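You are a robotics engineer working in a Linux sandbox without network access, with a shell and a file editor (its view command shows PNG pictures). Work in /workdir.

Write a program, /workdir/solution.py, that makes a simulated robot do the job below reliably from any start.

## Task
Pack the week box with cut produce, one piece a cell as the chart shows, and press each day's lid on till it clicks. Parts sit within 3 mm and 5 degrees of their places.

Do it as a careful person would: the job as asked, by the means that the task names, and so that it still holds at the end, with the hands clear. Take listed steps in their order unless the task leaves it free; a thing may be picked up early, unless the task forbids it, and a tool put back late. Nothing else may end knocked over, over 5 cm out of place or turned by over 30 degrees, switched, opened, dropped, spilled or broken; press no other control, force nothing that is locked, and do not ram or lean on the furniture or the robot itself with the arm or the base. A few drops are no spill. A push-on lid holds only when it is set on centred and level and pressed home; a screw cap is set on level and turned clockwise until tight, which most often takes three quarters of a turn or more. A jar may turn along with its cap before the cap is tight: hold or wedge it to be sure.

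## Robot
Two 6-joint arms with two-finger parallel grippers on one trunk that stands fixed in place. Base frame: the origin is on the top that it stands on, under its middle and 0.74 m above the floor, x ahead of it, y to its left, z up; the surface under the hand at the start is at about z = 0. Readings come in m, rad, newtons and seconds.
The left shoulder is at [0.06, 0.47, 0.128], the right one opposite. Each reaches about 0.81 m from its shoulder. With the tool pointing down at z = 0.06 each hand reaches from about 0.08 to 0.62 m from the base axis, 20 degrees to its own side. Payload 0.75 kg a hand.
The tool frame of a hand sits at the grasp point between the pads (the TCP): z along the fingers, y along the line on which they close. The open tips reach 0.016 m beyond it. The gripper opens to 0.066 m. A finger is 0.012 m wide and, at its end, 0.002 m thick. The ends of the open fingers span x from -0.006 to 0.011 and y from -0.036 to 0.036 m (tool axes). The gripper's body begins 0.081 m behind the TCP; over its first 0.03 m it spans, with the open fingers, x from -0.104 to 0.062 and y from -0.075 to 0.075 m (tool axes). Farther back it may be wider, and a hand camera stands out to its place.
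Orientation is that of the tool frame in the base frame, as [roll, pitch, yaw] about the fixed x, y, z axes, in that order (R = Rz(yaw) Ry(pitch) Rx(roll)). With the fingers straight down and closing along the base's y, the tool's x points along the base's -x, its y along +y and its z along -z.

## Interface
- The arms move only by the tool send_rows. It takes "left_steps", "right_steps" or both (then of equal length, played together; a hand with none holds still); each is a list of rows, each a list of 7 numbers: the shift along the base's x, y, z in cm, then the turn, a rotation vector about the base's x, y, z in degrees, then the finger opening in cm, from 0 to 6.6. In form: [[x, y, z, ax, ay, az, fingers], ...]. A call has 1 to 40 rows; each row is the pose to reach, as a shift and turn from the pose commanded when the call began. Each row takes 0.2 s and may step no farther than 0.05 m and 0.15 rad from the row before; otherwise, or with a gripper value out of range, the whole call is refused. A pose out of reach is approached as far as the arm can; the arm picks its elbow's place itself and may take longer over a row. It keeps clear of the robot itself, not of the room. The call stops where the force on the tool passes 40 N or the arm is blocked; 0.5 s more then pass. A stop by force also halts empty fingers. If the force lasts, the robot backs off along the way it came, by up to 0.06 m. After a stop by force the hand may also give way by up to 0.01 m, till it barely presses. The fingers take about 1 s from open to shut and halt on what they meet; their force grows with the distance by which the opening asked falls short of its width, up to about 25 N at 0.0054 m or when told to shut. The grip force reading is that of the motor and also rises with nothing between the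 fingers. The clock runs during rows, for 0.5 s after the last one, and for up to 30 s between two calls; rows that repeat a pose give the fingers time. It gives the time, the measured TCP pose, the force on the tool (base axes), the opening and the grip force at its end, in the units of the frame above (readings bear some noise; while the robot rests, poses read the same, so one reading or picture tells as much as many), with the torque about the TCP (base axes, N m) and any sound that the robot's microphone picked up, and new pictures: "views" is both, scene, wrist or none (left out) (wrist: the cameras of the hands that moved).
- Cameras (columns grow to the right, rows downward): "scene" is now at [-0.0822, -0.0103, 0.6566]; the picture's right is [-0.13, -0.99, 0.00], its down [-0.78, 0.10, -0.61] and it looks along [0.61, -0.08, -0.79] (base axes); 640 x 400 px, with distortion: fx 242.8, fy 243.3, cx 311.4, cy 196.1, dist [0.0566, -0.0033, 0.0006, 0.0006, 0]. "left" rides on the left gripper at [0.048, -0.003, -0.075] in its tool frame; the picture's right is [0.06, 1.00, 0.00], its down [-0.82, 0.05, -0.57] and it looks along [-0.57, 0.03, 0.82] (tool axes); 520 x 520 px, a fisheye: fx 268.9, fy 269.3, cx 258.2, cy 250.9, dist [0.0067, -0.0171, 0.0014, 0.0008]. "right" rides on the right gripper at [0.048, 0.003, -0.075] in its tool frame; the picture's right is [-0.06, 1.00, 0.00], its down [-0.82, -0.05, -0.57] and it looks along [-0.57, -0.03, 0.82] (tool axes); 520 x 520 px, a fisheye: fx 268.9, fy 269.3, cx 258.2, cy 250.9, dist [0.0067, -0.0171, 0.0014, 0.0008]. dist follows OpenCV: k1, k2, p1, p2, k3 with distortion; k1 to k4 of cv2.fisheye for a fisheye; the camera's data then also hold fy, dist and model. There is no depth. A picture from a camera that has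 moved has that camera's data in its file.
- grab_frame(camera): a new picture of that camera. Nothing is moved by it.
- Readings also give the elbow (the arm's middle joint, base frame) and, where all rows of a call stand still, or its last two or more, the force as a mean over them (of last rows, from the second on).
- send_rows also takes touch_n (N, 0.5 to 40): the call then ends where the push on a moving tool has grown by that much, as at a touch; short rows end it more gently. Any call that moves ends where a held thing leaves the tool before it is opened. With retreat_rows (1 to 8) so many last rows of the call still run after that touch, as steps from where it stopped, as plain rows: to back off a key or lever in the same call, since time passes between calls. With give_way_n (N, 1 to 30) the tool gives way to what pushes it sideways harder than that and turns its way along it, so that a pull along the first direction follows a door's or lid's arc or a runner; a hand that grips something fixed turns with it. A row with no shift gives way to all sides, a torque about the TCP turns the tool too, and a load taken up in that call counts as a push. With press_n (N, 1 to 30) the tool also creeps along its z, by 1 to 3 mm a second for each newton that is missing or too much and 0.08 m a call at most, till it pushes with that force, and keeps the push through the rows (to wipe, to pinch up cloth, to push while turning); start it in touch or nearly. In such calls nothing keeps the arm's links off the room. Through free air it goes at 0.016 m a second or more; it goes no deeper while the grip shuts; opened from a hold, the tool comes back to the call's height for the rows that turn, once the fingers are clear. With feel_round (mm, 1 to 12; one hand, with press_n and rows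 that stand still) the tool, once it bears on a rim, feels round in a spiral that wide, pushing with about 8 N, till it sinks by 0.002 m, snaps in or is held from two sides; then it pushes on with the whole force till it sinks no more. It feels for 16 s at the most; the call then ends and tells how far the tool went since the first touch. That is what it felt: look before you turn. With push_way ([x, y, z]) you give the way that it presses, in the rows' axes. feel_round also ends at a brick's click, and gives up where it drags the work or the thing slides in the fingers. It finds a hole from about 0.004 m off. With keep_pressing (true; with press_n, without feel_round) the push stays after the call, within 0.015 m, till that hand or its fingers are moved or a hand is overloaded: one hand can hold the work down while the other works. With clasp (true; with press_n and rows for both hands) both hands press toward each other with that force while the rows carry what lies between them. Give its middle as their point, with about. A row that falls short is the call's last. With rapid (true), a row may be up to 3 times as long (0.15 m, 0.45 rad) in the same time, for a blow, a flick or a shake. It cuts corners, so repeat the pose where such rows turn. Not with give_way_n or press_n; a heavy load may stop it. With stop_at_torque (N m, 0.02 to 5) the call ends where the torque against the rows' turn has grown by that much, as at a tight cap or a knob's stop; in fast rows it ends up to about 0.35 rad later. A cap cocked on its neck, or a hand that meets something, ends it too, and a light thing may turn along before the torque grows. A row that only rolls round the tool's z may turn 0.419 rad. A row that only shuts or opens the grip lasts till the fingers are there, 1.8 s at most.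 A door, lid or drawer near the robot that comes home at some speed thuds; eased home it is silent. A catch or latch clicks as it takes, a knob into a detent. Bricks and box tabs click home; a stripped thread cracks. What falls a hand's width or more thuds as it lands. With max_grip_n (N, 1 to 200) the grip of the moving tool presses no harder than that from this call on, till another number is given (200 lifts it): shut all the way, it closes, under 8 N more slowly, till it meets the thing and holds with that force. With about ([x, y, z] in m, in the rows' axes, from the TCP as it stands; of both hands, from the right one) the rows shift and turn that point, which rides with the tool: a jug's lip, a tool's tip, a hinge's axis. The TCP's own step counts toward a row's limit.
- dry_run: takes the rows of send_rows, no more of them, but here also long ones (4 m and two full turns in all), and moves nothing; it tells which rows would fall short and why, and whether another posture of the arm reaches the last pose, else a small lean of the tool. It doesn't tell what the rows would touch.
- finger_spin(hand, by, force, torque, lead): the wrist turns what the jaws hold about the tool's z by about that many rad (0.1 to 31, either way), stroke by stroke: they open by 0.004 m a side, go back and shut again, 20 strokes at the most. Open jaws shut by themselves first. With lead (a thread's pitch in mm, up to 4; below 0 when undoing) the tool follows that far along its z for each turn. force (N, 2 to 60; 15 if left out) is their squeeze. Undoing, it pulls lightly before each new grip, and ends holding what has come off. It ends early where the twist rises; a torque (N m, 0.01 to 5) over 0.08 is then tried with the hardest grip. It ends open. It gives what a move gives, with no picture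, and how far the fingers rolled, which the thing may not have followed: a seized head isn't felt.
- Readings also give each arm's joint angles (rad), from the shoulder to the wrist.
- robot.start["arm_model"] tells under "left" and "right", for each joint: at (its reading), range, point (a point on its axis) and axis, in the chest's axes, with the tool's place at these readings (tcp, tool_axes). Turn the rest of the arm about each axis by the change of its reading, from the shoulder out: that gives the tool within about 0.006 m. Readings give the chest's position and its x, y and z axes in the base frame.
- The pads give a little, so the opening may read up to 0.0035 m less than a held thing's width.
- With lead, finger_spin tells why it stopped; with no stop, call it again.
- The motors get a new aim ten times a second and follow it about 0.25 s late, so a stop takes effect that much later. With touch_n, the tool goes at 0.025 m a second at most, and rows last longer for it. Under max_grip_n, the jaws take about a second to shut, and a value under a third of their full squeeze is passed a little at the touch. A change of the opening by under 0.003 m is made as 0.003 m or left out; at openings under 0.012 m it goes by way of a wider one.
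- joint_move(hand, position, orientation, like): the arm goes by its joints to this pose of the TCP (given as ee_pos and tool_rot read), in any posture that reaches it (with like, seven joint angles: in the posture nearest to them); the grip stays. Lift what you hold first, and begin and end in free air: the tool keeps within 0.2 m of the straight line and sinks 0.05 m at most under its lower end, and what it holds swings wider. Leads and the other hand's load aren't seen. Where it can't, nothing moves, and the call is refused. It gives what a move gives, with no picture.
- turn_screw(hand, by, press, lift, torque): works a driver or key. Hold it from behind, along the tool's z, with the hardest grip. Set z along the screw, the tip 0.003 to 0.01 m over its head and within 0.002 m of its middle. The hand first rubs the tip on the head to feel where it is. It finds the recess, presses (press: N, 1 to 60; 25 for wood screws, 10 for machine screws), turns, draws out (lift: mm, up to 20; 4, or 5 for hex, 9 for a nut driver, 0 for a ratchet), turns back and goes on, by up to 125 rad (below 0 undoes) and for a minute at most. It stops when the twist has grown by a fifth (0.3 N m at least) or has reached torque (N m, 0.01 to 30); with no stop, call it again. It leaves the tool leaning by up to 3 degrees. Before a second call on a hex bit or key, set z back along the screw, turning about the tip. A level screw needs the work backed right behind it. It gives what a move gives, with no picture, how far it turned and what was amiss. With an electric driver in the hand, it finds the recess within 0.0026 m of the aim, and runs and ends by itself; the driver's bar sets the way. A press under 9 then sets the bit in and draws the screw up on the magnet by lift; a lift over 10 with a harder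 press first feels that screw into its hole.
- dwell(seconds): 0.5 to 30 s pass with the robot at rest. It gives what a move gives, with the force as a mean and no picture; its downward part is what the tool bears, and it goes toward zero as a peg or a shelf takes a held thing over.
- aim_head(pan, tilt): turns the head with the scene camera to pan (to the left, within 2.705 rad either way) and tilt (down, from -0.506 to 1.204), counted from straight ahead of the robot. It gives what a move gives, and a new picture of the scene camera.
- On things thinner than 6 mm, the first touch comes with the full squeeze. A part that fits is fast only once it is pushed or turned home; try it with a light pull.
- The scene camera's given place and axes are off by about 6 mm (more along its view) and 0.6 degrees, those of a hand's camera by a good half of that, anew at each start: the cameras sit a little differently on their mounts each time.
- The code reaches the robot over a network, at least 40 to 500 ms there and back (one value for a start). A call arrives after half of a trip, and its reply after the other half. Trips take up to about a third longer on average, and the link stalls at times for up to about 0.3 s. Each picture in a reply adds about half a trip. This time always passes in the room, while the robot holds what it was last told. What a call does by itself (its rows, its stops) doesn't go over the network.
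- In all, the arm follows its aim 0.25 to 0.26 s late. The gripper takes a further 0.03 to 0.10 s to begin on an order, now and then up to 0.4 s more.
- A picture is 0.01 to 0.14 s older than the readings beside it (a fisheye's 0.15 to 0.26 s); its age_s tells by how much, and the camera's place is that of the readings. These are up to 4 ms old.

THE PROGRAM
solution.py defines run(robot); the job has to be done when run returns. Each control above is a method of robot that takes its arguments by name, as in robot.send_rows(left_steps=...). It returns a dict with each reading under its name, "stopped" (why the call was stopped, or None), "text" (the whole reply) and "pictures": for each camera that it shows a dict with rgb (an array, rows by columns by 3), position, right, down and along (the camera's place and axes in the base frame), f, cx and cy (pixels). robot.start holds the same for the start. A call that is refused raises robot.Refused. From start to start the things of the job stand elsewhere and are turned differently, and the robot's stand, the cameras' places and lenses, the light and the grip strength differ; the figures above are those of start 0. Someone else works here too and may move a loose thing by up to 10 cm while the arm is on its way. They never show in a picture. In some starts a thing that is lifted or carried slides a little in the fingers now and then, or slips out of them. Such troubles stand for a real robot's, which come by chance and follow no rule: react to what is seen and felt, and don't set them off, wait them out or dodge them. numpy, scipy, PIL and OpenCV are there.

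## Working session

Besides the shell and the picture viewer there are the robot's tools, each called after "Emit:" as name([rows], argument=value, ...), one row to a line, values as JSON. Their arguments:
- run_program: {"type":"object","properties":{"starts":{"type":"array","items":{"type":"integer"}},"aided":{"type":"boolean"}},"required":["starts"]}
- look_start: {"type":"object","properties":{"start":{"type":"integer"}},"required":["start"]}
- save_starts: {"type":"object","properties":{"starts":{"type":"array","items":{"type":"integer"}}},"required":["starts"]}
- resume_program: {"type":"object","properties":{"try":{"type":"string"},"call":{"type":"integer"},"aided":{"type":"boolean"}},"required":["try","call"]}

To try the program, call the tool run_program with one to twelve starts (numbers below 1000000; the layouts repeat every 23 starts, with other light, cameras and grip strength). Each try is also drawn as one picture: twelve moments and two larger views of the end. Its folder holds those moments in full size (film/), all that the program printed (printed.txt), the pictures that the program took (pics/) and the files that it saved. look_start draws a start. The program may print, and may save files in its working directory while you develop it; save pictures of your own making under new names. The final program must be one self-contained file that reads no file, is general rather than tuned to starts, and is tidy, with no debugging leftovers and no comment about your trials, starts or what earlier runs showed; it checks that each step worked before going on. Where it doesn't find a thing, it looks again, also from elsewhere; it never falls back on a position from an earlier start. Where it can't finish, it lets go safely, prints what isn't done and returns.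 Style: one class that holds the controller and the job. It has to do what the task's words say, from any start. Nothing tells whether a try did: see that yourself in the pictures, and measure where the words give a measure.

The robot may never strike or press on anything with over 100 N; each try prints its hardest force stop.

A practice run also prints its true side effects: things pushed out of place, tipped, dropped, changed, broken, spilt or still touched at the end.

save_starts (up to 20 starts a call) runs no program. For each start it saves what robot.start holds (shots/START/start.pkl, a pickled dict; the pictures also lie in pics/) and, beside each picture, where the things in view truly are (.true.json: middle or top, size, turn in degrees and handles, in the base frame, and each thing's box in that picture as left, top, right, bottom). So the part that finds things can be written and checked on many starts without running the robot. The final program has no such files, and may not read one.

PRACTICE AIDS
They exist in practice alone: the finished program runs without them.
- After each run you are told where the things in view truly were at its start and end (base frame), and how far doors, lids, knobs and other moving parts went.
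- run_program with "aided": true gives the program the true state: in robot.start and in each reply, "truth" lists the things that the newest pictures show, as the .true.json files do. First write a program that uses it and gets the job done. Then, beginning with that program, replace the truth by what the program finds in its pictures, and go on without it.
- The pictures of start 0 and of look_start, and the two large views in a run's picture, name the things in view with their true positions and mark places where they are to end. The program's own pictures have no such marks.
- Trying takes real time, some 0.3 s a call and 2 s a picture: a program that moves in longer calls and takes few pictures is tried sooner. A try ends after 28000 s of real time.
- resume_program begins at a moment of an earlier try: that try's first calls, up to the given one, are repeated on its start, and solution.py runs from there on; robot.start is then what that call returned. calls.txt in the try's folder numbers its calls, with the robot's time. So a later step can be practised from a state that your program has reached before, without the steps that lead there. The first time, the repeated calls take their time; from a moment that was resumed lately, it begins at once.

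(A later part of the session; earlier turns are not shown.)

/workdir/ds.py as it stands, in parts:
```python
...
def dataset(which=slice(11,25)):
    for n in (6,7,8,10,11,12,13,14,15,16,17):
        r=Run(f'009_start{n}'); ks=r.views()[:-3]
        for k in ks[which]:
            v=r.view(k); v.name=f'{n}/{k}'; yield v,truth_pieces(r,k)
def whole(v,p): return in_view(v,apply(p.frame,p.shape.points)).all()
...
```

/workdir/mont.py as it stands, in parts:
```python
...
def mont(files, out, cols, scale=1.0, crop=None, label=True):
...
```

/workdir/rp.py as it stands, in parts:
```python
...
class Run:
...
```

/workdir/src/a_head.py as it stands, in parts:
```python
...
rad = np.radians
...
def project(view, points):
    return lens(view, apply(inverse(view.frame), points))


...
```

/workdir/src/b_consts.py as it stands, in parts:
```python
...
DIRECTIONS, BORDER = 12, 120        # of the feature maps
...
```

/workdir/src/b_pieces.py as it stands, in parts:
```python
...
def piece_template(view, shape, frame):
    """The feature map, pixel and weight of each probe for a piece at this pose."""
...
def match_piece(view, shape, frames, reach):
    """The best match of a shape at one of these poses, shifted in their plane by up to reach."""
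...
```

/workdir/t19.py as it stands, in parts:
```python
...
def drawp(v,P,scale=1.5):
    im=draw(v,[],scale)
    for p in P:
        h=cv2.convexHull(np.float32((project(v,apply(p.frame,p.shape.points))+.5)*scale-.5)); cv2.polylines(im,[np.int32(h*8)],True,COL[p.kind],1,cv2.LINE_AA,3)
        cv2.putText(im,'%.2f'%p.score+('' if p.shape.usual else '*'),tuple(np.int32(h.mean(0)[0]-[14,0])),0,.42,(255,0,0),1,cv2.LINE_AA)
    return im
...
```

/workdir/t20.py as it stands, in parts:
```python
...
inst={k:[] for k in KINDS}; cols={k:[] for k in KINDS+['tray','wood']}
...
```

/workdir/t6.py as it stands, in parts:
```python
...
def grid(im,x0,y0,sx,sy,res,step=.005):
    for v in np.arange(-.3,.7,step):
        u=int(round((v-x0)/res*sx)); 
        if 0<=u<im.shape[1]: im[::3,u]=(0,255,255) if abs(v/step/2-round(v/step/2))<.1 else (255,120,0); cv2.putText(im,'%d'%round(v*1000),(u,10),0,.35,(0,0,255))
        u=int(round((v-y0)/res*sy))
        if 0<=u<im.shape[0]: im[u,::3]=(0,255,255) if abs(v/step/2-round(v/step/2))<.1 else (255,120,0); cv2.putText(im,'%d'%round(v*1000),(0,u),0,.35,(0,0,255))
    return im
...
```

```bash
cd /workdir && cat src/b_consts.py src/b_pieces.py
```

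```text
CALIBRATION_POSES = {   # x, y, z, heading, tilt in the box's frame
    "right": [(0, 0, 0.22, 0, 10), (0, 0.03, 0.14, -60, 0), (0, -0.08, 0.12, 0, 0), (0.03, 0, 0.15, 50, -5),
              (0, 0.02, 0.20, 90, 15), (-0.04, 0.11, 0.11, 90, 10)],
    "left": [(0, 0.15, 0.20, -90, 25), (0, 0.16, 0.12, -90, 10), (-0.04, 0.15, 0.15, -30, 5),
             (-0.04, 0.14, 0.13, -130, 10), (0, 0.22, 0.11, -90, 25)]}

# The produce: the hues (degrees) at which each kind's colour begins, is full, fades and ends, and the
# saturations at which it begins and is full.
PRODUCE_COLOURS = {"apple": (-20, -5, 28, 48, (0.12, 0.35)), "carrot": (12, 22, 36, 48, (0.35, 0.6)),
                   "cucumber": (58, 70, 100, 120, (0.04, 0.15)), "kale": (80, 98, 135, 160, (0.25, 0.45)),
                   "pineapple": (34, 44, 60, 72, (0.25, 0.5))}
KINDS = list(PRODUCE_COLOURS)
DIRECTIONS, BORDER = 12, 120        # of the feature maps
TRAY_FLOOR = 0.004


# ---------------------------------------------------------------- produce

def piece_shapes():
    """The ways in which the pieces can lie. The fingers close along y; the first way of a kind is its usual one."""
    around = np.linspace(0, 2 * np.pi, 20, endpoint=False)
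    along, over = (grid.ravel() for grid in np.meshgrid(np.linspace(0, np.pi, 13), np.linspace(0, 1, 13)))

    def ball(x, y, z, sweep, fullness=1.0):
        radius = np.abs(np.sin(along)) ** fullness
        return np.stack([x * np.cos(along), y * radius * np.cos(over * sweep), z * radius * np.sin(over * sweep)], 1)

    def rod(*ends):
        return np.vstack([np.stack([0 * around + x, r * np.cos(around), r * np.sin(around)], 1) for x, r in ends])

    def lying(kind, points, turned, symmetry, grip_height, held_width=None):
        points = points @ Rotation.from_euler("xyz", turned, degrees=True).as_matrix().T
        low, high = points.min(0), points.max(0)
        return SimpleNamespace(kind=kind, points=points - np.r_[(low + high)[:2] / 2, low[2]], size=high - low,
                               symmetry=symmetry, grip_height=grip_height, usual=held_width is not None,
                               held_width=held_width)

    apple = ball(0.0265, 0.028, 0.028, rad(116), 0.75)
    carrot = np.maximum(rod((-0.023, 0.0165), (0.023, 0.015)), [-1, -1, -0.0135])
    cucumber = rod((-0.0195, 0.0213), (0.0195, 0.0213))
    pineapple = np.array([(x, y, z) for y in (-0.0178, 0.0178)
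                          for x, z in ((-0.0195, 0), (0.0215, 0), (0.004, 0.0405), (-0.0205, 0.039))])
    return [lying("apple", apple, (0, 0, 0), 1, 0.0, 0.0255),
            lying("apple", apple, (-148, 0, 0), 2, 0.008),
            lying("carrot", carrot, (0, 0, 0), 2, 0.008, 0.031),
            lying("carrot", carrot, (0, -90, 0), 0, 0.025),
            lying("cucumber", cucumber, (0, 90, 0), 0, 0.021, 0.040),
            lying("cucumber", cucumber, (0, 0, 90), 2, 0.018),
            lying("kale", ball(0.023, 0.0175, 0.018, 2 * np.pi), (0, 0, 0), 2, 0.013, 0.0335),
            lying("pineapple", pineapple, (0, 0, 0), 1, 0.022, 0.0335),
            lying("pineapple", pineapple, (0, -90, 0), 1, 0.018),
            lying("pineapple", pineapple, (0, 113, 0), 1, 0.018),
            lying("pineapple", pineapple, (90, 0, 0), 1, 0.018),
            lying("pineapple", pineapple, (-90, 0, 0), 1, 0.018)]


SHAPES = piece_shapes()


def ramp(values, low, high):
    return np.clip((values - low) / (high - low), 0, 1)


def produce_colours(rgb):
    """How much each pixel looks like each kind of piece, from 0 to 1."""
    hue, saturation = hue_and_saturation(rgb)
    hue = wrap(hue - 60, 360) + 60
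    return [ramp(hue, a, b) * ramp(hue, d, c) * ramp(saturation, *vivid) for a, b, c, d, vivid in PRODUCE_COLOURS.values()]


def feature_maps(view):
    """Maps of sharp edges by direction, then of each kind's colour, with a border around the picture."""
    if not hasattr(view, "features"):
        image = view.log @ np.float32([[0.5, 0.9, 0.4], [0.5, -0.9, 0.4], [0.5, 0, -0.8]])
        gx, gy = (cv2.Sobel(image, cv2.CV_32F, k, 1 - k, scale=1 / 8) for k in (1, 0))
        xx, xy, yy = ((a * b).sum(2) for a, b in ((gx, gx), (gx, gy), (gy, gy)))
        background = cv2.medianBlur(np.uint8(np.minimum(np.sqrt(xx + yy) * 1000, 255)), 11) / np.float32(1000)
        maps = []
        for angle in np.arange(DIRECTIONS, dtype=np.float32) * np.pi / DIRECTIONS:
            c, s = np.cos(angle), np.sin(angle)
            across = np.maximum(c * c * xx + 2 * c * s * xy + s * s * yy, 0)
            sharp = np.sqrt(across) - np.sqrt(np.maximum(xx + yy - across, 0)) - 0.8 * background
            maps.append(cv2.GaussianBlur(cv2.dilate(ramp(sharp, 0.004, 0.04), np.ones((3, 3))), (0, 0), 1))
        maps += [cv2.GaussianBlur(colour, (0, 0), 2) for colour in produce_colours(cv2.GaussianBlur(view.rgb, (0, 0), 1))]
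        view.features = np.pad(np.float32(np.array(maps) * view.mask), ((0, 0), (BORDER, BORDER), (BORDER, BORDER)))
    return view.features


def piece_template(view, shape, frame):
    """The feature map, pixel and weight of each probe for a piece at this pose."""
    hull = cv2.convexHull(np.float32(project(view, apply(frame, shape.points))))[:, 0]
    hull = np.vstack([hull, hull[:1]])
    way = np.r_[0, np.cumsum(np.linalg.norm(np.diff(hull, axis=0), axis=1))]
    outline = np.stack([np.interp(np.arange(40) / 40 * way[-1], way, hull[:, k]) for k in (0, 1)], 1)
    along = np.roll(outline, -1, 0) - np.roll(outline, 1, 0)
    directions = np.int32(np.round(np.arctan2(along[:, 0], -along[:, 1]) / np.pi * DIRECTIONS)) % DIRECTIONS
    middle = outline.mean(0)
    inner = np.vstack([middle + (outline[::every] - middle) * scale for every, scale in ((2, 0.87), (4, 0.6), (8, 0.3))])
    outer = middle + (outline[::2] - middle) * 1.2
    by_edge = 0.1 if shape.kind == "kale" else 0.6
    return (np.r_[directions, np.full(55, DIRECTIONS + KINDS.index(shape.kind))], np.vstack([outline, inner, outer]),
            np.repeat(np.float32([by_edge / 40, (1 - by_edge) / 35, -0.6 * (1 - by_edge) / 20]), [40, 35, 20]))


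def match_piece(view, shape, frames, reach):
    """The best match of a shape at one of these poses, shifted in their plane by up to reach."""
    middle = np.array([0, 0, shape.size[2] / 2])
    pixels = project(view, apply(frames[0], middle + 0.001 * np.eye(3, k=-1)))
    slopes = (pixels[1:] - pixels[0]).T / 0.001
    radius = np.int32(np.minimum(np.linalg.norm(slopes, axis=1) * reach + 1, 50))
    windows = np.lib.stride_tricks.sliding_window_view(feature_maps(view), 2 * radius[::-1] + 1, axis=(1, 2))
    best = SimpleNamespace(shape=shape, kind=shape.kind, score=-1.0, frame=frames[0])
    for frame in frames:
        maps, probes, weights = piece_template(view, shape, frame)
        corner = np.clip(np.int32(np.round(probes)) + BORDER - radius, 0, np.array(windows.shape[2:0:-1]) - 1)
        scores = np.tensordot(weights, windows[maps, corner[:, 1], corner[:, 0]], 1) - (0 if shape.usual else 0.06)
        if scores.max() > best.score:
            shift = np.array(np.unravel_index(scores.argmax(), scores.shape))[::-1] - radius
            best.score = scores.max()
            best.frame = shifted(frame, *frames[0][:3, :2] @ np.linalg.solve(slopes, shift))
    return best


def fit_piece(view, shape, place, reach):
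    """The best match of a shape that rests within reach of this place."""
    yaws = np.arange(0, 360 / shape.symmetry, 15) if shape.symmetry else [0]
    return match_piece(view, shape, [flat(place[0], place[1], rad(yaw), place[2]) for yaw in yaws], reach)


def refine_piece(view, piece):
    turns = (0, -10, -5, 5, 10) if piece.shape.symmetry else (0,)
    return match_piece(view, piece.shape, [piece.frame @ flat(0, 0, rad(by)) for by in turns], 0.004)


def in_view(view, points):
    return sample(view.mask, project(view, np.reshape(points, (-1, 3)))) > 0.99


def find_pieces(view, places, shapes):
    """The pieces that rest near these places, the clearest first."""
    features, found = feature_maps(view), []
    for place in places[in_view(view, places + [0, 0, 0.02])]:
        probes = np.clip(project(view, place + plane_points((-0.025, 0.025, -0.025, 0.025), 0.005, 0.02)), -BORDER, None)
        for shape in shapes:
            if sample(features[DIRECTIONS + KINDS.index(shape.kind)], probes + BORDER).mean() > 0.05:
                piece = fit_piece(view, shape, place, 0.022)
                if piece.score > 0.25:
                    found.append(refine_piece(view, piece))
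    return distinct([piece for piece in found if piece.score > 0.3])


def distance(a, b):
    return np.linalg.norm(a[:2, 3] - b[:2, 3])


def distinct(pieces):
    """The best of each group of matches that can't all be there."""
    kept = []
    for piece in sorted(pieces, key=lambda each: -each.score):
        if all(distance(piece.frame, other.frame) > 0.033 for other in kept):
            kept.append(piece)
    return kept
```

```bash
cd /workdir && cat src/c_robot.py src/d_box.py
```

```text
class WeekBoxJob:
    """Controls the robot and does the job."""

    def __init__(self, robot):
        self.robot = robot
        self.reading = robot.start
        self.arms = {hand: self.make_arm(hand) for hand in HANDS}
        # What is being calibrated: per arm six joint offsets and the camera's mount, then the box's x, y, yaw.
        self.state = np.zeros(27)
        self.doubt = np.diag(np.r_[ARM_DOUBT, ARM_DOUBT, BOX_DOUBT] ** 2)
        self.chart = {}         # (day, row): kind of piece
        self.packed = set()     # (day, row)
        self.closed = set()     # days
        self.pieces = []        # the pieces outside the box, as last seen
        self.spots = []         # places on the tray where a piece may be set down
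        self.lids = {}          # day: the lid's pose, as last seen

    # ------------------------------------------------------------ arms

    def make_arm(self, hand):
        start = self.robot.start
        model = start["arm_model"][hand]
        chest = pose(orthonormal(start["chest axes"]), start["chest position"])
        axes = np.array(model["axis"])[JOINTS] @ chest[:3, :3].T
        arm = SimpleNamespace(
            axes=axes / np.linalg.norm(axes, axis=1, keepdims=True),
            points=apply(chest, np.array(model["point"])[JOINTS]),
            zero=np.array(model["at"])[JOINTS], limits=np.array(model["range"])[JOINTS],
            home=chest @ pose(orthonormal(model["tool_axes"]), model["tcp"]) @ pose(position=FINGERTIP),
            bias=SERVO_BIAS.copy(), slack=SERVO_SLACK.copy(), opening=FULL_OPENING, load=None,
            first=12 * HANDS.index(hand))
        arm.camera = inverse(self.read_pose(hand)) @ make_view(start["pictures"][hand]).frame
        arm.command = self.command_for(arm, self.read_angles(hand, arm))
        return arm

    def read_pose(self, hand):
        rotation = Rotation.from_euler("xyz", self.reading[hand + "_tool_rot"]).as_matrix()
        return pose(rotation, self.reading[hand + "_ee_pos"]) @ pose(position=FINGERTIP)

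    def read_angles(self, hand, arm=None):
        rounded = np.array(self.reading[hand + "_joint angles"])[JOINTS]
        angles = backward(arm or self.arms[hand], self.read_pose(hand), rounded)
        return rounded if angles is None or np.abs(angles - rounded).max() > 0.01 else angles

    def offsets(self, hand):
        return self.state[self.arms[hand].first:][:6]

    def where(self, hand):
        """The hand's true pose."""
        return forward(self.arms[hand], self.read_angles(hand) + self.offsets(hand))[0]

    def width(self, hand):
        return self.reading[hand + "_grip_width"]

    @staticmethod
    def command_for(arm, angles):
        """The pose to command for the tool so that the motors rest at these angles."""
        reach = np.linalg.norm(forward(arm, angles)[0][:2, 3] - arm.points[1, :2])
        sag = np.array([0, SHOULDER_SAG * (reach - 0.41), 0, 0, 0, 0])
        return forward(arm, angles + arm.bias + sag)[0] @ pose(position=-FINGERTIP)

    def posture(self, hand, goal):
        """The joint angles for this pose, or None where it is out of easy reach."""
        arm = self.arms[hand]
        wrist = apply(goal @ inverse(arm.home), arm.points[4])
        out = wrist - arm.points[1]
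        stretch = np.linalg.norm(np.diff(arm.points[[1, 2, 4]], axis=0), axis=1).sum()
        if np.linalg.norm(out) > stretch - 0.018:
            return None
        was = arm.points[4] - arm.points[1]
        swing = wrap(np.arctan2(out[1], out[0]) - np.arctan2(was[1], was[0]))
        seed = arm.zero.copy()
        seed[0] += swing * arm.axes[0, 2]
        seed[5] = wrap(seed[5] + (yaw_of(goal) - yaw_of(arm.home) - swing) * np.sign(arm.axes[5, 2]))
        angles = backward(arm, goal, seed)
        if angles is None or (angles < arm.limits[:, 0] + 0.2).any() or (angles > arm.limits[:, 1] - 0.2).any():
            return None
        return angles

    def send(self, hand, commands, **options):
        """Plays commanded tool poses, one a row. True unless the call was stopped."""
        arm = self.arms[hand]
        for first in range(0, len(commands), 40):
            steps = [difference(command, arm.command) for command in commands[first:first + 40]]
            rows = [np.r_[100 * step[3:], np.degrees(step[:3]), 100 * arm.opening].tolist() for step in steps]
            last = first + 40 >= len(commands)
            chosen = {name: value for name, value in options.items() if last or name != "views"}
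            self.reading = self.robot.send_rows(**{hand + "_steps": rows}, **chosen)
            arm.command = commands[first + len(rows) - 1]
            if self.reading["stopped"]:
                arm.command = self.command_for(arm, self.read_angles(hand))
                return False
        return True

    def move(self, hand, *goals, step=0.03, opening=None, **options):
        """Goes through these poses in straight lines, taking up each joint's slack on the way."""
        arm, offsets = self.arms[hand], self.offsets(hand)
        if opening is not None:
            arm.opening = min(opening, FULL_OPENING)
        angles, start = self.read_angles(hand), self.where(hand)
        direction, commands = np.zeros(6), []
        for goal in goals:
            way = difference(goal, start)
            count = int(max(np.linalg.norm(way[3:]) / step, np.linalg.norm(way[:3]) / 0.085)) + 1
            for part in np.arange(1, count + 1)[:, None] / count * way:
                reached = backward(arm, pose(turn(part[:3]) @ start[:3, :3], start[:3, 3] + part[3:]), angles + offsets)
                if reached is None:
                    raise GiveUp(f"the {hand} hand can't reach {goal[:3, 3].round(3)}")
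                change = reached - offsets - angles
                direction = np.where(np.abs(change) > rad(0.08) / count, np.sign(change), direction)
                angles = reached - offsets
                commands.append(self.command_for(arm, angles + arm.slack * direction))
            start = goal
        commands += [commands[-1], commands[-1], self.command_for(arm, angles)]
        if not self.send(hand, commands, **options):
            return False
        miss = np.clip(angles - self.read_angles(hand), -rad(1), rad(1)) * np.abs(direction)
        arm.bias += 0.5 * miss
        arm.slack = np.clip(arm.slack + 0.08 * miss * direction, 0.3 * SERVO_SLACK, 2 * SERVO_SLACK)
        return True

    def settle(self, hand, goal, within=0.0015, tries=5):
        """Corrects the hand's place until it is that near the goal."""
        for _ in range(tries):
            error = difference(goal, self.where(hand))
            if np.linalg.norm(error[3:] * [1, 1, 0.6]) < within and np.linalg.norm(error[:3]) < within / 0.13:
                return True
            if not self.move(hand, goal):
                return False
        return False

    def set_fingers(self, hand, opening, rows=6, **options):
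        arm = self.arms[hand]
        arm.opening = min(opening, FULL_OPENING)
        return self.send(hand, [arm.command] * rows, **options)

    # ------------------------------------------------------------ calibration

    @property
    def box(self):
        return flat(*self.state[24:])

    def hand_view(self, hand):
        """A new picture of the hand's camera at its calibrated pose, with fingers and load masked."""
        arm = self.arms[hand]
        mount = arm.camera @ twist(self.state[arm.first + 6:])
        view = make_view(self.robot.grab_frame(camera=hand)["pictures"][hand], self.where(hand) @ mount)
        view.hand, view.mount = hand, mount
        depths = np.linspace(0, 0.075, 12)
        for side in (-1, 1):
            far, near = finger_lines(self.width(hand), side, depths)
            for k in range(len(depths) - 1):
                hide(view, apply(inverse(mount), np.vstack([far[k:k + 2], near[k:k + 2]])))
        view.open_mask = view.mask.copy()
        if arm.load is not None:
            hide(view, apply(inverse(mount), arm.load))
        return view

    def fit_box(self, view, spans, guess=None, moved=False):
        """Refines the calibration and the box's place from a view. Gives the fit without keeping it."""
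        arm, angles = self.arms[view.hand], self.read_angles(view.hand)
        own = np.r_[arm.first:arm.first + 12, 24:27]
        state, doubt = self.state.copy(), self.doubt.copy()
        doubt[own, own] += np.r_[ARM_DRIFT, BOX_DRIFT] ** 2
        if moved:
            state[24:] = guess[12:15]
            doubt[24:, :] = doubt[:, 24:] = 0
            doubt[24:, 24:] = np.diag(BOX_DOUBT ** 2)
        mean, covariance = np.r_[state[own], np.zeros(6)], block_diag(doubt[np.ix_(own, own)], np.diag(PICTURE_DOUBT ** 2))

        def camera(values):
            return forward(arm, angles + values[:6])[0] @ twist(values[15:]) @ arm.camera @ twist(values[6:12])

        part = view.log.min(2), view.mask, box_edges(set(range(len(DAYS))) - self.closed)
        values, posterior, support = align(view, [part], lambda at: [inverse(camera(at)) @ flat(*at[12:15])],
                                           mean, covariance, spans, guess)
        state, doubt = updated(state, doubt, own, values[:15], posterior[:15, :15])
        on_edge, in_view = support[0]
        return SimpleNamespace(
            values=values, frame=camera(values), part=part, in_view=in_view, share=on_edge / max(in_view, 1),
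            surprise=(values - mean) @ np.linalg.solve(covariance, values - mean), state=state, doubt=doubt)

    def keep_fit(self, view, fit):
        self.state, self.doubt, view.frame = fit.state, fit.doubt, fit.frame

    def fit_fingers(self, hand, views):
        """Finds where the camera sits on the hand from the open fingers' outline in these views."""
        arm, view = self.arms[hand], views[0]
        image = np.mean([each.log.max(2) for each in views], axis=0)
        model = finger_edges(self.width(hand))
        own = np.arange(arm.first + 6, arm.first + 12)
        mean, covariance = self.state[own], self.doubt[np.ix_(own, own)]
        hand_frame = inverse(arm.camera @ twist(mean))
        shifts = np.mgrid[-8:8.1:0.8, -8:8.1:0.8, -14:14.1:2].reshape(3, -1, 1).transpose(1, 2, 0) / 1000
        light, dark = (sample(image, lens(view, apply(hand_frame, model[:, 0] + side * model[:, 2]) - shifts))
                       for side in (-0.0007, 0.0007))
        guess = mean + np.r_[0, 0, 0, shifts[np.argmax(np.minimum(light - dark, 0.4).sum(1)), 0]]
        values, posterior, _ = align(view, [(image, view.lens_mask, model)], lambda at: [inverse(arm.camera @ twist(at))],
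                                     mean, covariance, (3, 2, 2, 1.5), guess)
        self.state, self.doubt = updated(self.state, self.doubt, own, values, posterior)

    def check_box(self, hand):
        """Takes a picture and calibrates by it, following the box if it has moved.

        Gives the view; its shows_box tells whether the box was made out in it."""
        def good(fit):
            return fit.share > 0.5 and fit.surprise < 50 and fit.in_view > 150

        def fit_afresh(values, box):
            return self.fit_box(view, (10, 7, 5, 3, 2, 1.5), np.r_[values[:12], box[:2, 3], yaw_of(box), values[15:]], True)

        view = self.hand_view(hand)
        view.shows_box = False
        fit = first = self.fit_box(view, (6, 4, 3, 2, 1.5))
        if fit.in_view < 150:
            return view
        if not good(fit):
            _, seen = scan_for_box(view, self.box, (0.12, 0.12), rad(np.arange(-30, 31, 3)))
            fit = fit_afresh(np.r_[self.state[self.arms[hand].first:][:12], np.zeros(9)], seen)
        # The cells repeat, so a fit may be a whole cell off.
        for _ in range(3):
            boxes = [flat(*fit.values[12:15]) @ flat(rows * ROW_PITCH, days * DAY_PITCH, 0)
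                     for rows, days in ((0, 0), (1, 0), (-1, 0), (0, 1), (0, -1))]
            best = max(boxes, key=lambda box: agreement(view, fit.part, inverse(fit.frame) @ box))
            if best is boxes[0]:
                break
            fit = fit_afresh(fit.values, best)
        if fit is not first:
            unmoved = self.fit_box(view, (4, 3, 2, 1.5), fit.values)
            if good(unmoved) and unmoved.share > 0.9 * fit.share:
                fit = unmoved
        if good(fit):
            self.keep_fit(view, fit)
            view.shows_box = True
        return view

    def park(self, hand):
        self.move(hand, hand_pose((0.24, 0.38 if hand == "left" else -0.42, 0.23), 0), step=0.04)

    def head_view(self):
        return make_view(self.robot.grab_frame(camera="scene")["pictures"]["scene"])

    def find_box(self):
        score, seen = scan_for_box(self.head_view(), flat(0.33, -0.05, 0), (0.2, 0.35), rad(np.arange(-30, 31, 3)))
        self.state[24:] = *seen[:2, 3], yaw_of(seen)

    def calibrate(self, hand):
        views = []
        for x, y, z, heading, tilt in CALIBRATION_POSES[hand]:
            self.move(hand, self.box @ hand_pose((x, y, z), rad(heading), rad(tilt)))
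            views.append(self.check_box(hand))
        self.fit_fingers(hand, views)
        self.park(hand)
```

```bash
cd /workdir && cat build.py dbg.py rp.py ds.py t19.py; cat e2.py
```

```text
import sys,glob
parts=sorted(glob.glob('src/[a-y]_*.py'))
text=''.join(open(p).read() for p in parts)
if len(sys.argv)>1: text+=open('dbg.py').read()+open(sys.argv[1]).read()
else: text+=open('src/z_run.py').read()
open('solution.py','w').write(text)
compile(text,'solution.py','exec')


# ================= practice only
import pickle as _pickle, time as _time, traceback as _tb
class Recorder:
    def __init__(s, robot):
        s._r = robot; s.start = robot.start; s.Refused = robot.Refused; s.calls = [('start', {}, s._lean(robot.start))]; s.notes = []
        s.truth = robot.start.get('truth')
    def _lean(s, r):
        if not isinstance(r, dict): return r
        r = dict(r)
        if r.get('pictures'): r['pictures'] = {k: {a: b for a, b in p.items() if a != 'rgb'} for k, p in r['pictures'].items()}
        return r
    def __getattr__(s, name):
        f = getattr(s._r, name)
        def call(**kw):
            r = f(**kw); s.calls.append((name, kw, s._lean(r)))
            if isinstance(r, dict) and r.get('truth'): s.truth = r['truth']
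            return r
        return call
    def note(s, tag, **kw): s.notes.append((len(s.calls) - 1, tag, kw))
    def dump(s): _pickle.dump((s.calls, s.notes), open('log.pkl', 'wb'))
def true_box(t):
    b = [x for x in t or [] if x['name'] == 'week box']
    return flat(*b[0]['centre'][:2], rad(b[0]['yaw'] + 90)) @ flat(.0113, 0, 0) if b else None
class Logged(WeekBoxJob):
    def hand_view(self, hand):
        v = super().hand_view(hand); v.call = len(self.robot.calls) - 1
        self.robot.note('view', hand=hand, frame=v.frame, mount=v.mount, width=self.width(hand), where=self.where(hand), load=self.arms[hand].load, box=self.box)
        return v
    def keep_fit(self, view, fit):
        super().keep_fit(view, fit); view.fit = fit
        self.robot.note('fit', hand=view.hand, frame=view.frame, state=self.state.copy(), doubt=self.doubt.copy(), share=fit.share, in_view=fit.in_view, surprise=fit.surprise)
import pickle, glob, sys, os, numpy as np, cv2, time, json
from mont import mont
np.set_printoptions(suppress=True,linewidth=200,precision=4)
def source(): return ''.join(open(p).read() for p in sorted(glob.glob('/workdir/src/[a-y]_*.py')))
exec(source()); exec(open('/workdir/dbg.py').read())
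class Run:
    def __init__(s,d):
        s.d=d if os.path.isdir(d) else glob.glob('/workdir/runs/'+d+'*')[0]; s.calls,s.notes=pickle.load(open(s.d+'/log.pkl','rb'))
        nums=sorted({int(os.path.basename(f).split('_')[0]) for f in glob.glob(s.d+'/pics/*.png')}); ks=[k for k,c in enumerate(s.calls) if isinstance(c[2],dict) and c[2].get('pictures')]
        if len(nums)!=len(ks): print('picture count',len(nums),len(ks))
        s.num=dict(zip(ks,nums))
    def reply(s,k):
        r=dict(s.calls[k][2])
        if r.get('pictures'):
            r['pictures']={c:dict(p,rgb=cv2.imread(f'{s.d}/pics/{s.num[k]:03d}_{c}.png')[...,::-1].copy()) for c,p in r['pictures'].items()}
        return r
    def reading(s,k):
        while 'time_s' not in s.calls[k][2]: k-=1
        return s.calls[k][2]
    def note(s,k,tag):
        n=[n for c,t,n in s.notes if c==k and t==tag]; return n[-1] if n else None
    def views(s): return [c for c,t,n in s.notes if t=='view']
    def job(s,k=0,cls=None):
        """a job object as it stood at call k"""
        R=SimpleNamespace(start=s.reply(0),calls=[],note=lambda *a,**k:None); j=(cls or WeekBoxJob)(R); s.seek(j,k)
        f=[n for c,t,n in s.notes if c<k and t=='fit']
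        if f: j.state=f[-1]['state'].copy(); j.doubt=f[-1]['doubt'].copy() if 'doubt' in f[-1] else j.doubt
        return j
    def seek(s,j,k):
        j.reading=s.reading(k); j.robot.grab_frame=lambda camera: s.reply(k)
    def view(s,k):
        n=s.note(k,'view'); j=s.job(k); j.arms[n['hand']].load=n['load']; v=j.hand_view(n['hand']); v.frame=(s.note(k,'fit') or n)['frame']; v.mount=n['mount']; v.call=k; return v
    def truth(s,k):
        return s.calls[k][2].get('truth')
def draw(v,items,scale=2,mask=False):
    im=v.rgb[...,::-1].copy()
    if mask: im=(im*(0.5+0.5*v.mask[...,None])).astype(np.uint8)
    im=cv2.resize(im,None,fx=scale,fy=scale,interpolation=cv2.INTER_CUBIC)
    for P,col in items:
        for p in project(v,np.asarray(P).reshape(-1,3)):
            cv2.circle(im,(int((p[0]+.5)*scale*8-4),int((p[1]+.5)*scale*8-4)),6,col,-1,cv2.LINE_AA,3)
    return im
from rp import *
from t19 import drawp
USUAL={s.kind:s for s in SHAPES if s.usual}
def truth_pieces(r,k,T=None):
    T=T or r.calls[0][2]['truth']; f=r.note(k,'fit'); B=flat(*f['state'][24:]) if f else r.note(k,'view')['box']; C=B@inverse(true_box(T)); out=[]
    for t in T:
        kind=t['name'].split()[0]
        if kind in USUAL: out.append(SimpleNamespace(kind=kind,shape=USUAL[kind],score=0,frame=C@flat(*t['centre'][:2],rad(t['yaw']+(90 if kind=='pineapple' else 0)),.004)))
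    return out
def dataset(which=slice(11,25)):
    for n in (6,7,8,10,11,12,13,14,15,16,17):
        r=Run(f'009_start{n}'); ks=r.views()[:-3]
        for k in ks[which]:
            v=r.view(k); v.name=f'{n}/{k}'; yield v,truth_pieces(r,k)
def whole(v,p): return in_view(v,apply(p.frame,p.shape.points)).all()
if __name__=='__main__':
    ims=[]
    for v,T in dataset(slice(11,13)):
        im=draw(v,[],1)[:340,60:460]; cv2.putText(im,v.name,(5,15),0,.6,(255,0,0),2); ims.append(im)
    mont(ims,'v/a.png',5,.8)
from rp import *
COL=dict(apple=(0,0,255),carrot=(0,140,255),cucumber=(0,255,0),kale=(255,255,0),pineapple=(255,0,255))
def drawp(v,P,scale=1.5):
    im=draw(v,[],scale)
    for p in P:
        h=cv2.convexHull(np.float32((project(v,apply(p.frame,p.shape.points))+.5)*scale-.5)); cv2.polylines(im,[np.int32(h*8)],True,COL[p.kind],1,cv2.LINE_AA,3)
        cv2.putText(im,'%.2f'%p.score+('' if p.shape.usual else '*'),tuple(np.int32(h.mean(0)[0]-[14,0])),0,.42,(255,0,0),1,cv2.LINE_AA)
    return im
if __name__=='__main__':
  ims=[]
  for n,i in (('006_start2',11),('006_start2',13),('008_start5',22),('008_start4',20)):
    r=Run(n); v=r.view(r.views()[i]); t=time.time()
    P=find_pieces(v,plane_points((.17,.55,.04,.32),.04,.004).reshape(-1,3),[s for s in SHAPES if s.usual]); print(len(P),time.time()-t)
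    ims.append(drawp(v,P))
  mont(ims,'v/a.png',2)
GR={'apple':(0,.005,.041),'pine':(90,.024,.037),'carr':(0,.009,.033),'cucu':(0,.022,.044),'kale':(0,.013,.037)}
class J(Logged):
    def things(self,hand):
        v=self.check_box(hand); T=self.robot.truth
        if true_box(T) is not None: self.TB=true_box(T)
        C=self.box@inverse(self.TB); out=[]
        for t in T:
            if t['name']!='week box': out.append(dict(t,centre=apply(C,t['centre']),yaw=t['yaw']+np.degrees(yaw_of(C))))
        return out
    def near(self,hand,n,p):
        T=[t for t in self.things(hand) if t['name'].startswith(n)]
        return min(T,key=lambda t:np.linalg.norm(t['centre'][:2]-p[:2]))
    def rel(self,hand,n,tag):
        W=self.where(hand); t=self.near(hand,n,W[:3,3]); print(' ',tag,'w%.1f g%.1f'%(self.width(hand)*1000,self.reading[hand+'_grip_force']),'inhand',(apply(inverse(W),t['centre'])*1000).round(),'tilt',t['tilt'],'z%.0f'%(W[2,3]*1000),'F',self.reading[hand+'_contact_force'],self.reading['stopped'] or '')
    def transfer(self,hand,n,t,day,row,hd,depth):
        off,hz,w=GR[n]; cell=apply(self.box,[(row-1)*ROW_PITCH,day_y(day),0]); h2=yaw_of(self.box)+rad(hd)
        for tilt in rad([0,5,10,15,20,25,30]):
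            if self.posture(hand,hand_pose(cell+[0,0,.05],h2,tilt)) is not None and self.posture(hand,hand_pose(cell+[0,0,.11],h2,tilt)) is not None: break
        def G(t):
            h=wrap(rad(t['yaw']+off)-rad(-50),np.pi)+rad(-50)
            return hand_pose((*t['centre'][:2],.004+hz),h,tilt)
        print(n,day,row,'tilt',round(np.degrees(tilt)))
        self.move(hand,shifted(G(t),z=.11),shifted(G(t),z=.06),opening=w+.014)
        t=self.near(hand,n,t['centre']); g=G(t)
        self.move(hand,shifted(g,z=.04)); self.settle(hand,shifted(g,z=.04))
        self.move(hand,g,step=.012); self.rel(hand,n,'down')
        self.set_fingers(hand,0,rows=8,max_grip_n=5); self.rel(hand,n,'shut')
        self.move(hand,shifted(g,z=.05),step=.015); self.rel(hand,n,'lift')
        p=hand_pose(cell+[0,0,.068+hz],h2,tilt)
        self.move(hand,pose(g[:3,:3],[*g[:2,3],p[2,3]+.005]),p); self.rel(hand,n,'over')
        cell=apply(self.box,[(row-1)*ROW_PITCH,day_y(day),0]); p=hand_pose(cell+[0,0,.068+hz],h2,tilt); self.settle(hand,p)
        self.move(hand,hand_pose(cell+[0,0,.06-depth],h2,tilt),step=.008); self.rel(hand,n,'in')
        self.set_fingers(hand,self.width(hand)+.005,rows=5); self.rel(hand,n,'open')
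        self.move(hand,hand_pose(cell+[0,0,.11],h2,tilt),step=.015)
        t=self.near(hand,n,cell); print('  end',((t['centre']-cell)*1000).round(),t['tilt'],t['foot_top_z'])
def run(robot):
    np.set_printoptions(suppress=True,linewidth=200)
    R=Recorder(robot); j=J(R); j.TB=true_box(robot.start['truth'])
    try:
        j.park('left'); j.park('right'); j.find_box()
        j.calibrate('right'); j.calibrate('left')
        T=[t for t in robot.start['truth'] if t['name']!='week box']
        for n,day,row,hd,depth in (('apple',0,0,-45,.012),('cucu',0,1,-45,.012),('kale',0,2,-45,.015),('pine',1,0,-90,.012),('carr',1,1,-90,.016)):
            t=sorted([t for t in T if t['name'].startswith(n)],key=lambda t:-t['centre'][1])[1]
            j.transfer('left',n,t,day,row,hd,depth)
        j.park('left')
    except Exception: _tb.print_exc()
    finally: R.dump()
```

```bash
cd /workdir && ls runs | tail -20; cat mont.py; cat t20.py | head -50; python3 ds.py; python3 -c "
import pickle
d=pickle.load(open('/tmp/inst.pkl','rb')); print(type(d), [ (type(x), len(x)) for x in d] if isinstance(d,tuple) else d.keys())"
```

```text
005_start3
005_start8
006_start1
006_start2
007_start2
007_start4
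008_start4
008_start5
009_start10
009_start11
009_start12
009_start13
009_start14
009_start15
009_start16
009_start17
009_start6
009_start7
009_start8
009_start9
import sys, cv2, numpy as np
def mont(files, out, cols, scale=1.0, crop=None, label=True):
    ims=[]
    for f in files:
        im=cv2.imread(f) if isinstance(f,str) else f
        if crop: im=im[crop[1]:crop[3],crop[0]:crop[2]]
        im=cv2.resize(im,None,fx=scale,fy=scale,interpolation=cv2.INTER_CUBIC if scale>1 else cv2.INTER_AREA)
        if label and isinstance(f,str): cv2.putText(im,f[-28:],(2,12),0,0.4,(0,255,255),1)
        ims.append(im)
    h=max(i.shape[0] for i in ims); w=max(i.shape[1] for i in ims)
    rows=(len(ims)+cols-1)//cols
    M=np.zeros((rows*h,cols*w,3),np.uint8)
    for k,i in enumerate(ims):
        M[(k//cols)*h:(k//cols)*h+i.shape[0],(k%cols)*w:(k%cols)*w+i.shape[1]]=i
    cv2.imwrite(out,M)
from ds import *
import copy
inst={k:[] for k in KINDS}; cols={k:[] for k in KINDS+['tray','wood']}
for v,T in dataset():
    F=feature_maps(v); occupied=np.zeros((520,520),np.uint8)
    for p in T:
        q=match_piece(v,p.shape,[p.frame],.004); h=np.int32(cv2.convexHull(np.float32(project(v,apply(q.frame,p.shape.points))))); cv2.fillConvexPoly(occupied,h,1)
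        c=project(v,p.frame[:3,3]+[0,0,.02]); d=p.frame[:3,3]+[0,0,.02]-v.frame[:3,3]
        if not whole(v,p) or -d[2]/np.linalg.norm(d)<.85: continue
        m=np.zeros((520,520),np.uint8); cv2.fillConvexPoly(m,h,1); m=cv2.erode(m,np.ones((5,5))); px=v.rgb[m>0]; cols[p.kind].append(px[np.random.choice(len(px),60)])
        if np.linalg.norm(d)<.19 and len(inst[p.kind])<70:
            w=SimpleNamespace(frame=v.frame,dist=v.dist,focal=v.focal,fisheye=True); x0,y0=np.int32(c)-100; w.centre=v.centre-[x0,y0]-BORDER
            w.features=F[:,y0+BORDER:y0+BORDER+200,x0+BORDER:x0+BORDER+200].astype(np.float16); inst[p.kind].append((w,p.frame))
    c=np.mean([p.frame[:3,3] for p in T],0); occupied=cv2.dilate(occupied,np.ones((7,7)))
    for key,P in (('tray',c+plane_points((-.16,.16,-.1,.1),.012,0).reshape(-1,3)),('wood',c+np.vstack([plane_points((-.26,-.2,-.1,.15),.012,0).reshape(-1,3),plane_points((-.2,.2,.15,.17),.012,0).reshape(-1,3)]))):
        px=project(v,P)[in_view(v,P)].astype(int); px=px[occupied[px[:,1],px[:,0]]==0]; cols[key].append(v.rgb[px[:,1],px[:,0]])
cols={k:np.vstack(c) for k,c in cols.items()}
pickle.dump((inst,cols),open('/tmp/inst.pkl','wb'))
print({k:len(x) for k,x in inst.items()})
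ims=[]
for row in (0,1):
  for k,c in cols.items():
    hsv=cv2.cvtColor(np.float32(c)[None]/255,cv2.COLOR_RGB2HSV)[0]; im=np.full((300,440,3),255,np.uint8); H=(hsv[:,0]+40)%360
    for u in range(0,220,20): im[:,u*2]=200; cv2.putText(im,str(u-40),(u*2,298),0,.35,(0,0,0))
    for u in range(0,10,2): im[u*30]=200
    hist=np.histogram2d(299-hsv[:,1+row]*299,H*2,[75,110],[[0,300],[0,440]])[0]; hist=cv2.resize(np.log1p(hist)/np.log1p(hist.max()),(440,300),interpolation=0)
    im=(im*(1-hist[...,None])).astype(np.uint8); cv2.putText(im,k+(' val' if row else ' sat'),(300,20),0,.5,(0,0,255)); ims.append(im)
  ims.append(im*0)
mont(ims,'v/a.png',4,.9)
<class 'tuple'> [(<class 'dict'>, 5), (<class 'dict'>, 7)]
```

View /workdir/v/a.png

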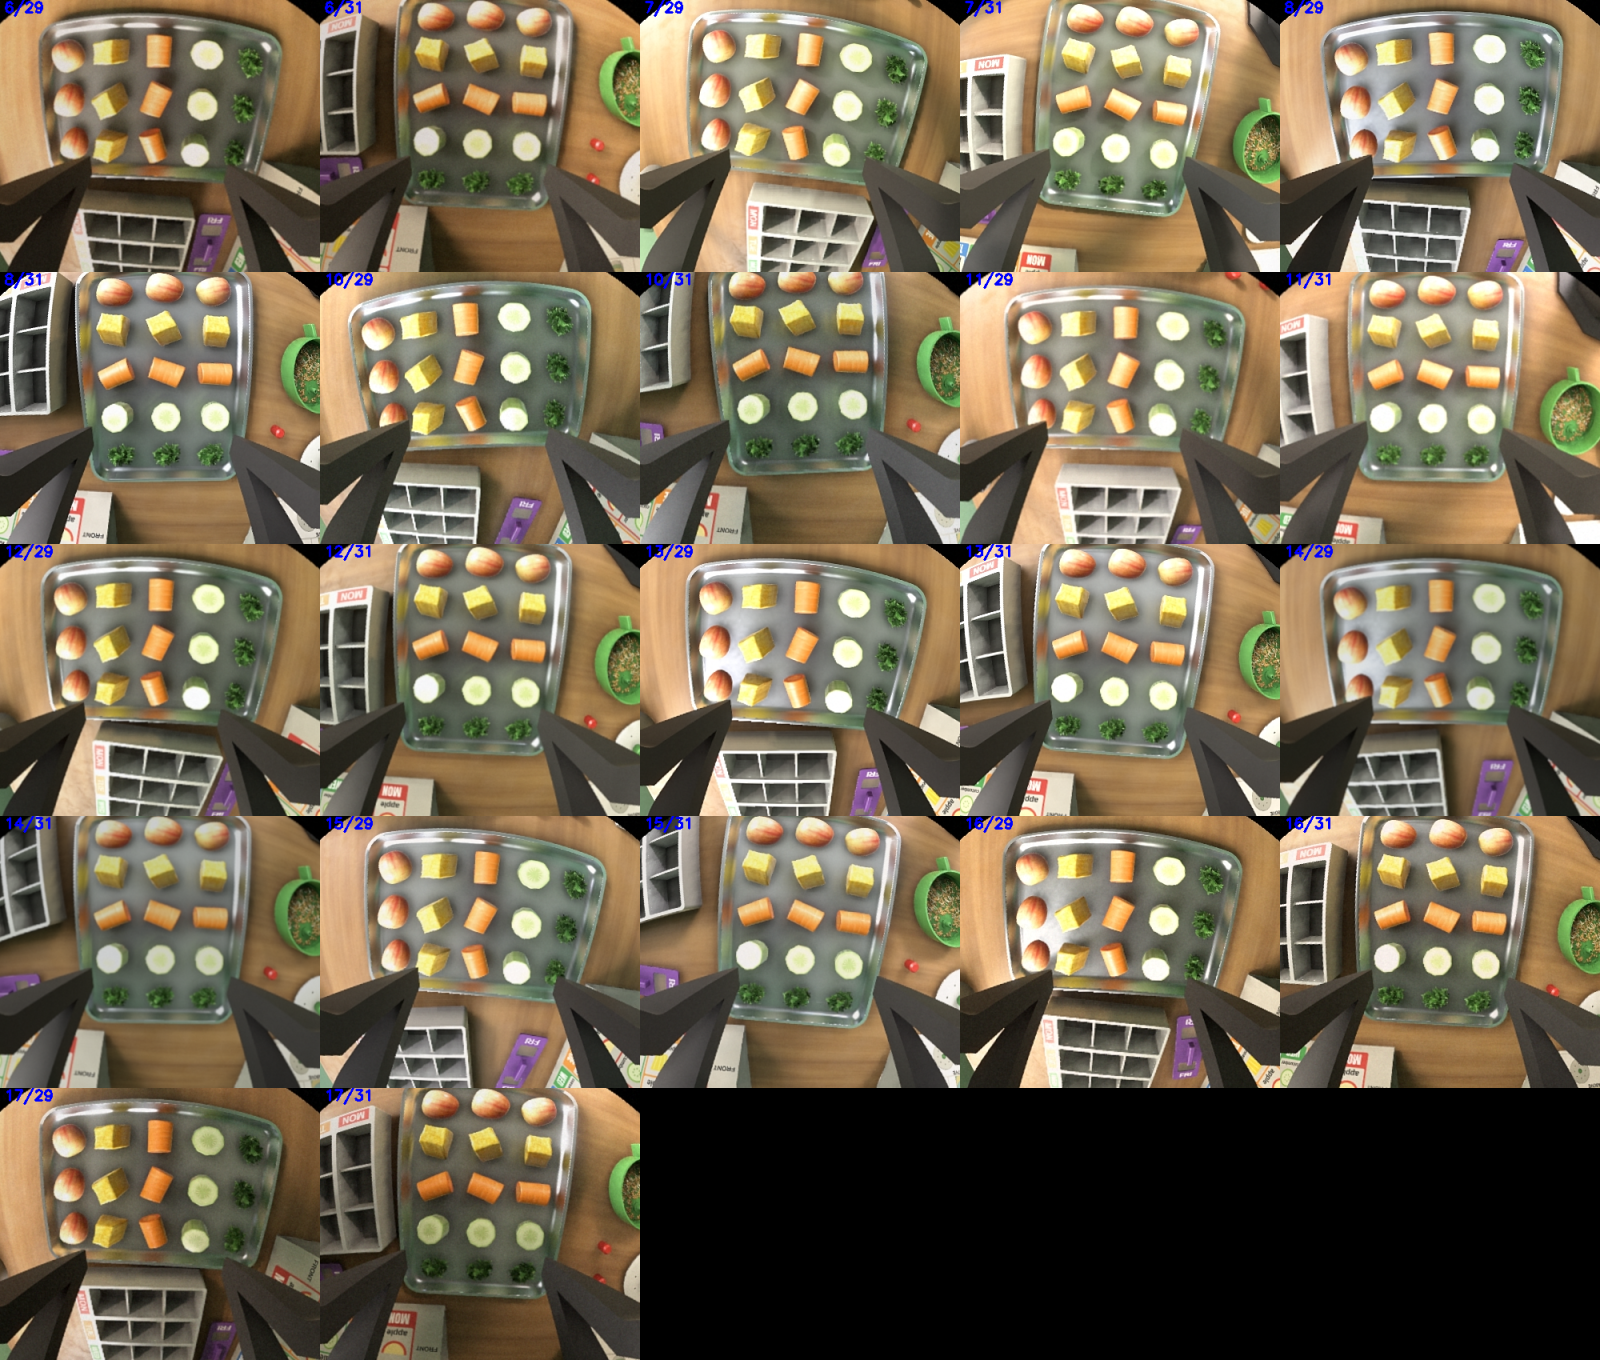

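```bash
cd /workdir && cat > t21.py <<'EOF'
from ds import *
inst,cols=pickle.load(open('/tmp/inst.pkl','rb'))
for k in inst:
    for w,f in inst[k]: w.features=np.float32(w.features)
around = np.linspace(0, 2 * np.pi, 20, endpoint=False)
along, over = (grid.ravel() for grid in np.meshgrid(np.linspace(0, np.pi, 13), np.linspace(0, 1, 13)))
def ball(x, y, z, sweep, fullness=1.0):
    radius = np.abs(np.sin(along)) ** fullness
    return np.stack([x * np.cos(along), y * radius * np.cos(over * sweep), z * radius * np.sin(over * sweep)], 1)
def rod(*ends):
    return np.vstack([np.stack([0 * around + x, r * np.cos(around), r * np.sin(around)], 1) for x, r in ends])
def mk(kind,points):
    low, high = points.min(0), points.max(0)
    return SimpleNamespace(kind=kind,points=points - np.r_[(low + high)[:2] / 2, low[2]],size=high-low,usual=True,symmetry=1)
M=dict(apple=(lambda p:ball(p[0]/1e3,p[1]/1e3,p[2]/1e3,rad(p[3]*4),p[4]/20),[26.5,28,28,29,15]),
 carrot=(lambda p:np.maximum(rod((-p[0]/1e3,p[1]/1e3),(p[0]/1e3,p[2]/1e3)),[-1,-1,-p[3]/1e3]),[23,16.5,15,13.5]),
 cucumber=(lambda p:rod((-p[0]/1e3,p[1]/1e3),(p[0]/1e3,p[2]/1e3))[:,[1,2,0]],[19.5,21.3,21.3]),
 pineapple=(lambda p:np.array([(x,y,z) for y in (-p[0],p[0]) for x,z in ((p[1],0),(p[2],0),(p[3],p[4]),(p[5],p[6]))])/1e3,[17.8,-19.5,21.5,4,40.5,-20.5,39]))
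def ev(kind,p,show=False):
    s=mk(kind,M[kind][0](p)); out=[]; sh=[]
    for w,f in inst[kind]:
        maps,probes,wt=piece_template(w,s,f); R=9
        win=np.lib.stride_tricks.sliding_window_view(w.features,(2*R+1,2*R+1),axis=(1,2))
        c=np.clip(np.int32(np.round(probes[:40]))+BORDER-R,0,199-2*R)
        S=win[maps[:40],c[:,1],c[:,0]].mean(0); out.append(S.max())
    return np.mean(out)
for kind in M:
    p=np.array(M[kind][1],float); b=ev(kind,p); print(kind,p,b)
    for st in (2,1,1,.5,.5):
        for i in range(len(p)):
            for d in (st,-st):
                for _ in range(4):
                    q=p.copy(); q[i]+=d; e=ev(kind,q)
                    if e>b+.0005: p,b=q,e
                    else: break
    print('  ->',p,b)
EOF
time python3 t21.py
```

```text
apple [26.5 28.  28.  29.  15. ] 0.9096993
  -> [26.5 28.  29.  29.  13.5] 0.9212082
carrot [23.  16.5 15.  13.5] 0.82384723
  -> [21.  16.5 15.  17.5] 0.91956
cucumber [19.5 21.3 21.3] 0.46084306
  -> [16.  20.8 20.3] 0.72651654
pineapple [ 17.8 -19.5  21.5   4.   40.5 -20.5  39. ] 0.6854157
  -> [ 16.3 -21.5  20.5   4.   40.5 -19.   41.5] 0.79076993
real	0m6.299s
user	0m5.592s
sys	0m0.871s
```

```bash
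cd /workdir && cat > t22.py <<'EOF'
from ds import *
r=Run('009_start6')
for t in r.calls[0][2]['truth']: print({k:(np.round(v,4).tolist() if not isinstance(v,(str,dict)) and v is not None else v) for k,v in t.items() if k not in('box','boxes')})
ims=[]
for v,T in dataset(slice(14,24)):
    for p in T:
        d=p.frame[:3,3]+[0,0,.02]-v.frame[:3,3]
        if p.kind in('cucumber','carrot','pineapple') and whole(v,p) and np.linalg.norm(d)<.16 and np.random.rand()<.15:
            q=match_piece(v,p.shape,[p.frame],.004); im=drawp(v,[q],2); c=np.int32(project(v,p.frame[:3,3]+[0,0,.02])*2)
            im=np.pad(im,((130,130),(130,130),(0,0)))[c[1]:c[1]+260,c[0]:c[0]+260]; ims.append(im)
    if len(ims)>=24: break
mont(ims[:24],'v/a.png',6)
EOF
python3 t22.py
```

```text
{'name': 'week box', 'centre': [0.343, -0.16, 0.03], 'size': [0.332, 0.212, 0.06], 'yaw': -92.0, 'tilt': 0, 'foot_top_z': [0.0, 0.06]}
{'name': 'kale floret', 'centre': [0.51, 0.248, 0.023], 'size': [0.048, 0.037, 0.038], 'yaw': -85.0, 'tilt': 0, 'foot_top_z': [0.004, 0.042]}
{'name': 'cucumber round', 'centre': [0.444, 0.248, 0.024], 'size': [0.044, 0.043, 0.039], 'yaw': -69.0, 'tilt': 0, 'foot_top_z': [0.004, 0.043]}
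{'name': 'apple wedge', 'centre': [0.252, 0.248, 0.018], 'size': [0.053, 0.041, 0.028], 'yaw': -68.0, 'tilt': 0, 'foot_top_z': [0.004, 0.032]}
{'name': 'carrot stub', 'centre': [0.381, 0.246, 0.019], 'size': [0.046, 0.033, 0.03], 'yaw': -89.0, 'tilt': 0, 'foot_top_z': [0.004, 0.034]}
{'name': 'apple wedge', 'centre': [0.253, 0.174, 0.018], 'size': [0.053, 0.041, 0.028], 'yaw': -108.0, 'tilt': 0, 'foot_top_z': [0.004, 0.032]}
{'name': 'pineapple cube', 'centre': [0.319, 0.245, 0.025], 'size': [0.037, 0.043, 0.041], 'yaw': -89.0, 'tilt': 0, 'foot_top_z': [0.004, 0.045]}
{'name': 'pineapple cube', 'centre': [0.318, 0.174, 0.025], 'size': [0.037, 0.043, 0.041], 'yaw': -66.0, 'tilt': 0, 'foot_top_z': [0.004, 0.045]}
{'name': 'kale floret', 'centre': [0.51, 0.176, 0.023], 'size': [0.048, 0.037, 0.038], 'yaw': -91.0, 'tilt': 0, 'foot_top_z': [0.004, 0.042]}
{'name': 'cucumber round', 'centre': [0.446, 0.176, 0.024], 'size': [0.044, 0.043, 0.039], 'yaw': -103.0, 'tilt': 0, 'foot_top_z': [0.004, 0.043]}
{'name': 'apple wedge', 'centre': [0.255, 0.103, 0.018], 'size': [0.053, 0.041, 0.028], 'yaw': -109.0, 'tilt': 0, 'foot_top_z': [0.004, 0.032]}
{'name': 'carrot stub', 'centre': [0.381, 0.175, 0.019], 'size': [0.046, 0.033, 0.03], 'yaw': -111.0, 'tilt': 0, 'foot_top_z': [0.004, 0.034]}
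{'name': 'kale floret', 'centre': [0.51, 0.103, 0.023], 'size': [0.048, 0.037, 0.038], 'yaw': -108.0, 'tilt': 0, 'foot_top_z': [0.004, 0.042]}
{'name': 'cucumber round', 'centre': [0.445, 0.103, 0.024], 'size': [0.044, 0.043, 0.039], 'yaw': -70.0, 'tilt': 0, 'foot_top_z': [0.004, 0.043]}
{'name': 'pineapple cube', 'centre': [0.316, 0.105, 0.025], 'size': [0.037, 0.043, 0.041], 'yaw': -105.0, 'tilt': 0, 'foot_top_z': [0.004, 0.045]}
{'name': 'carrot stub', 'centre': [0.382, 0.105, 0.019], 'size': [0.046, 0.033, 0.03], 'yaw': -70.0, 'tilt': 0, 'foot_top_z': [0.004, 0.034]}
```

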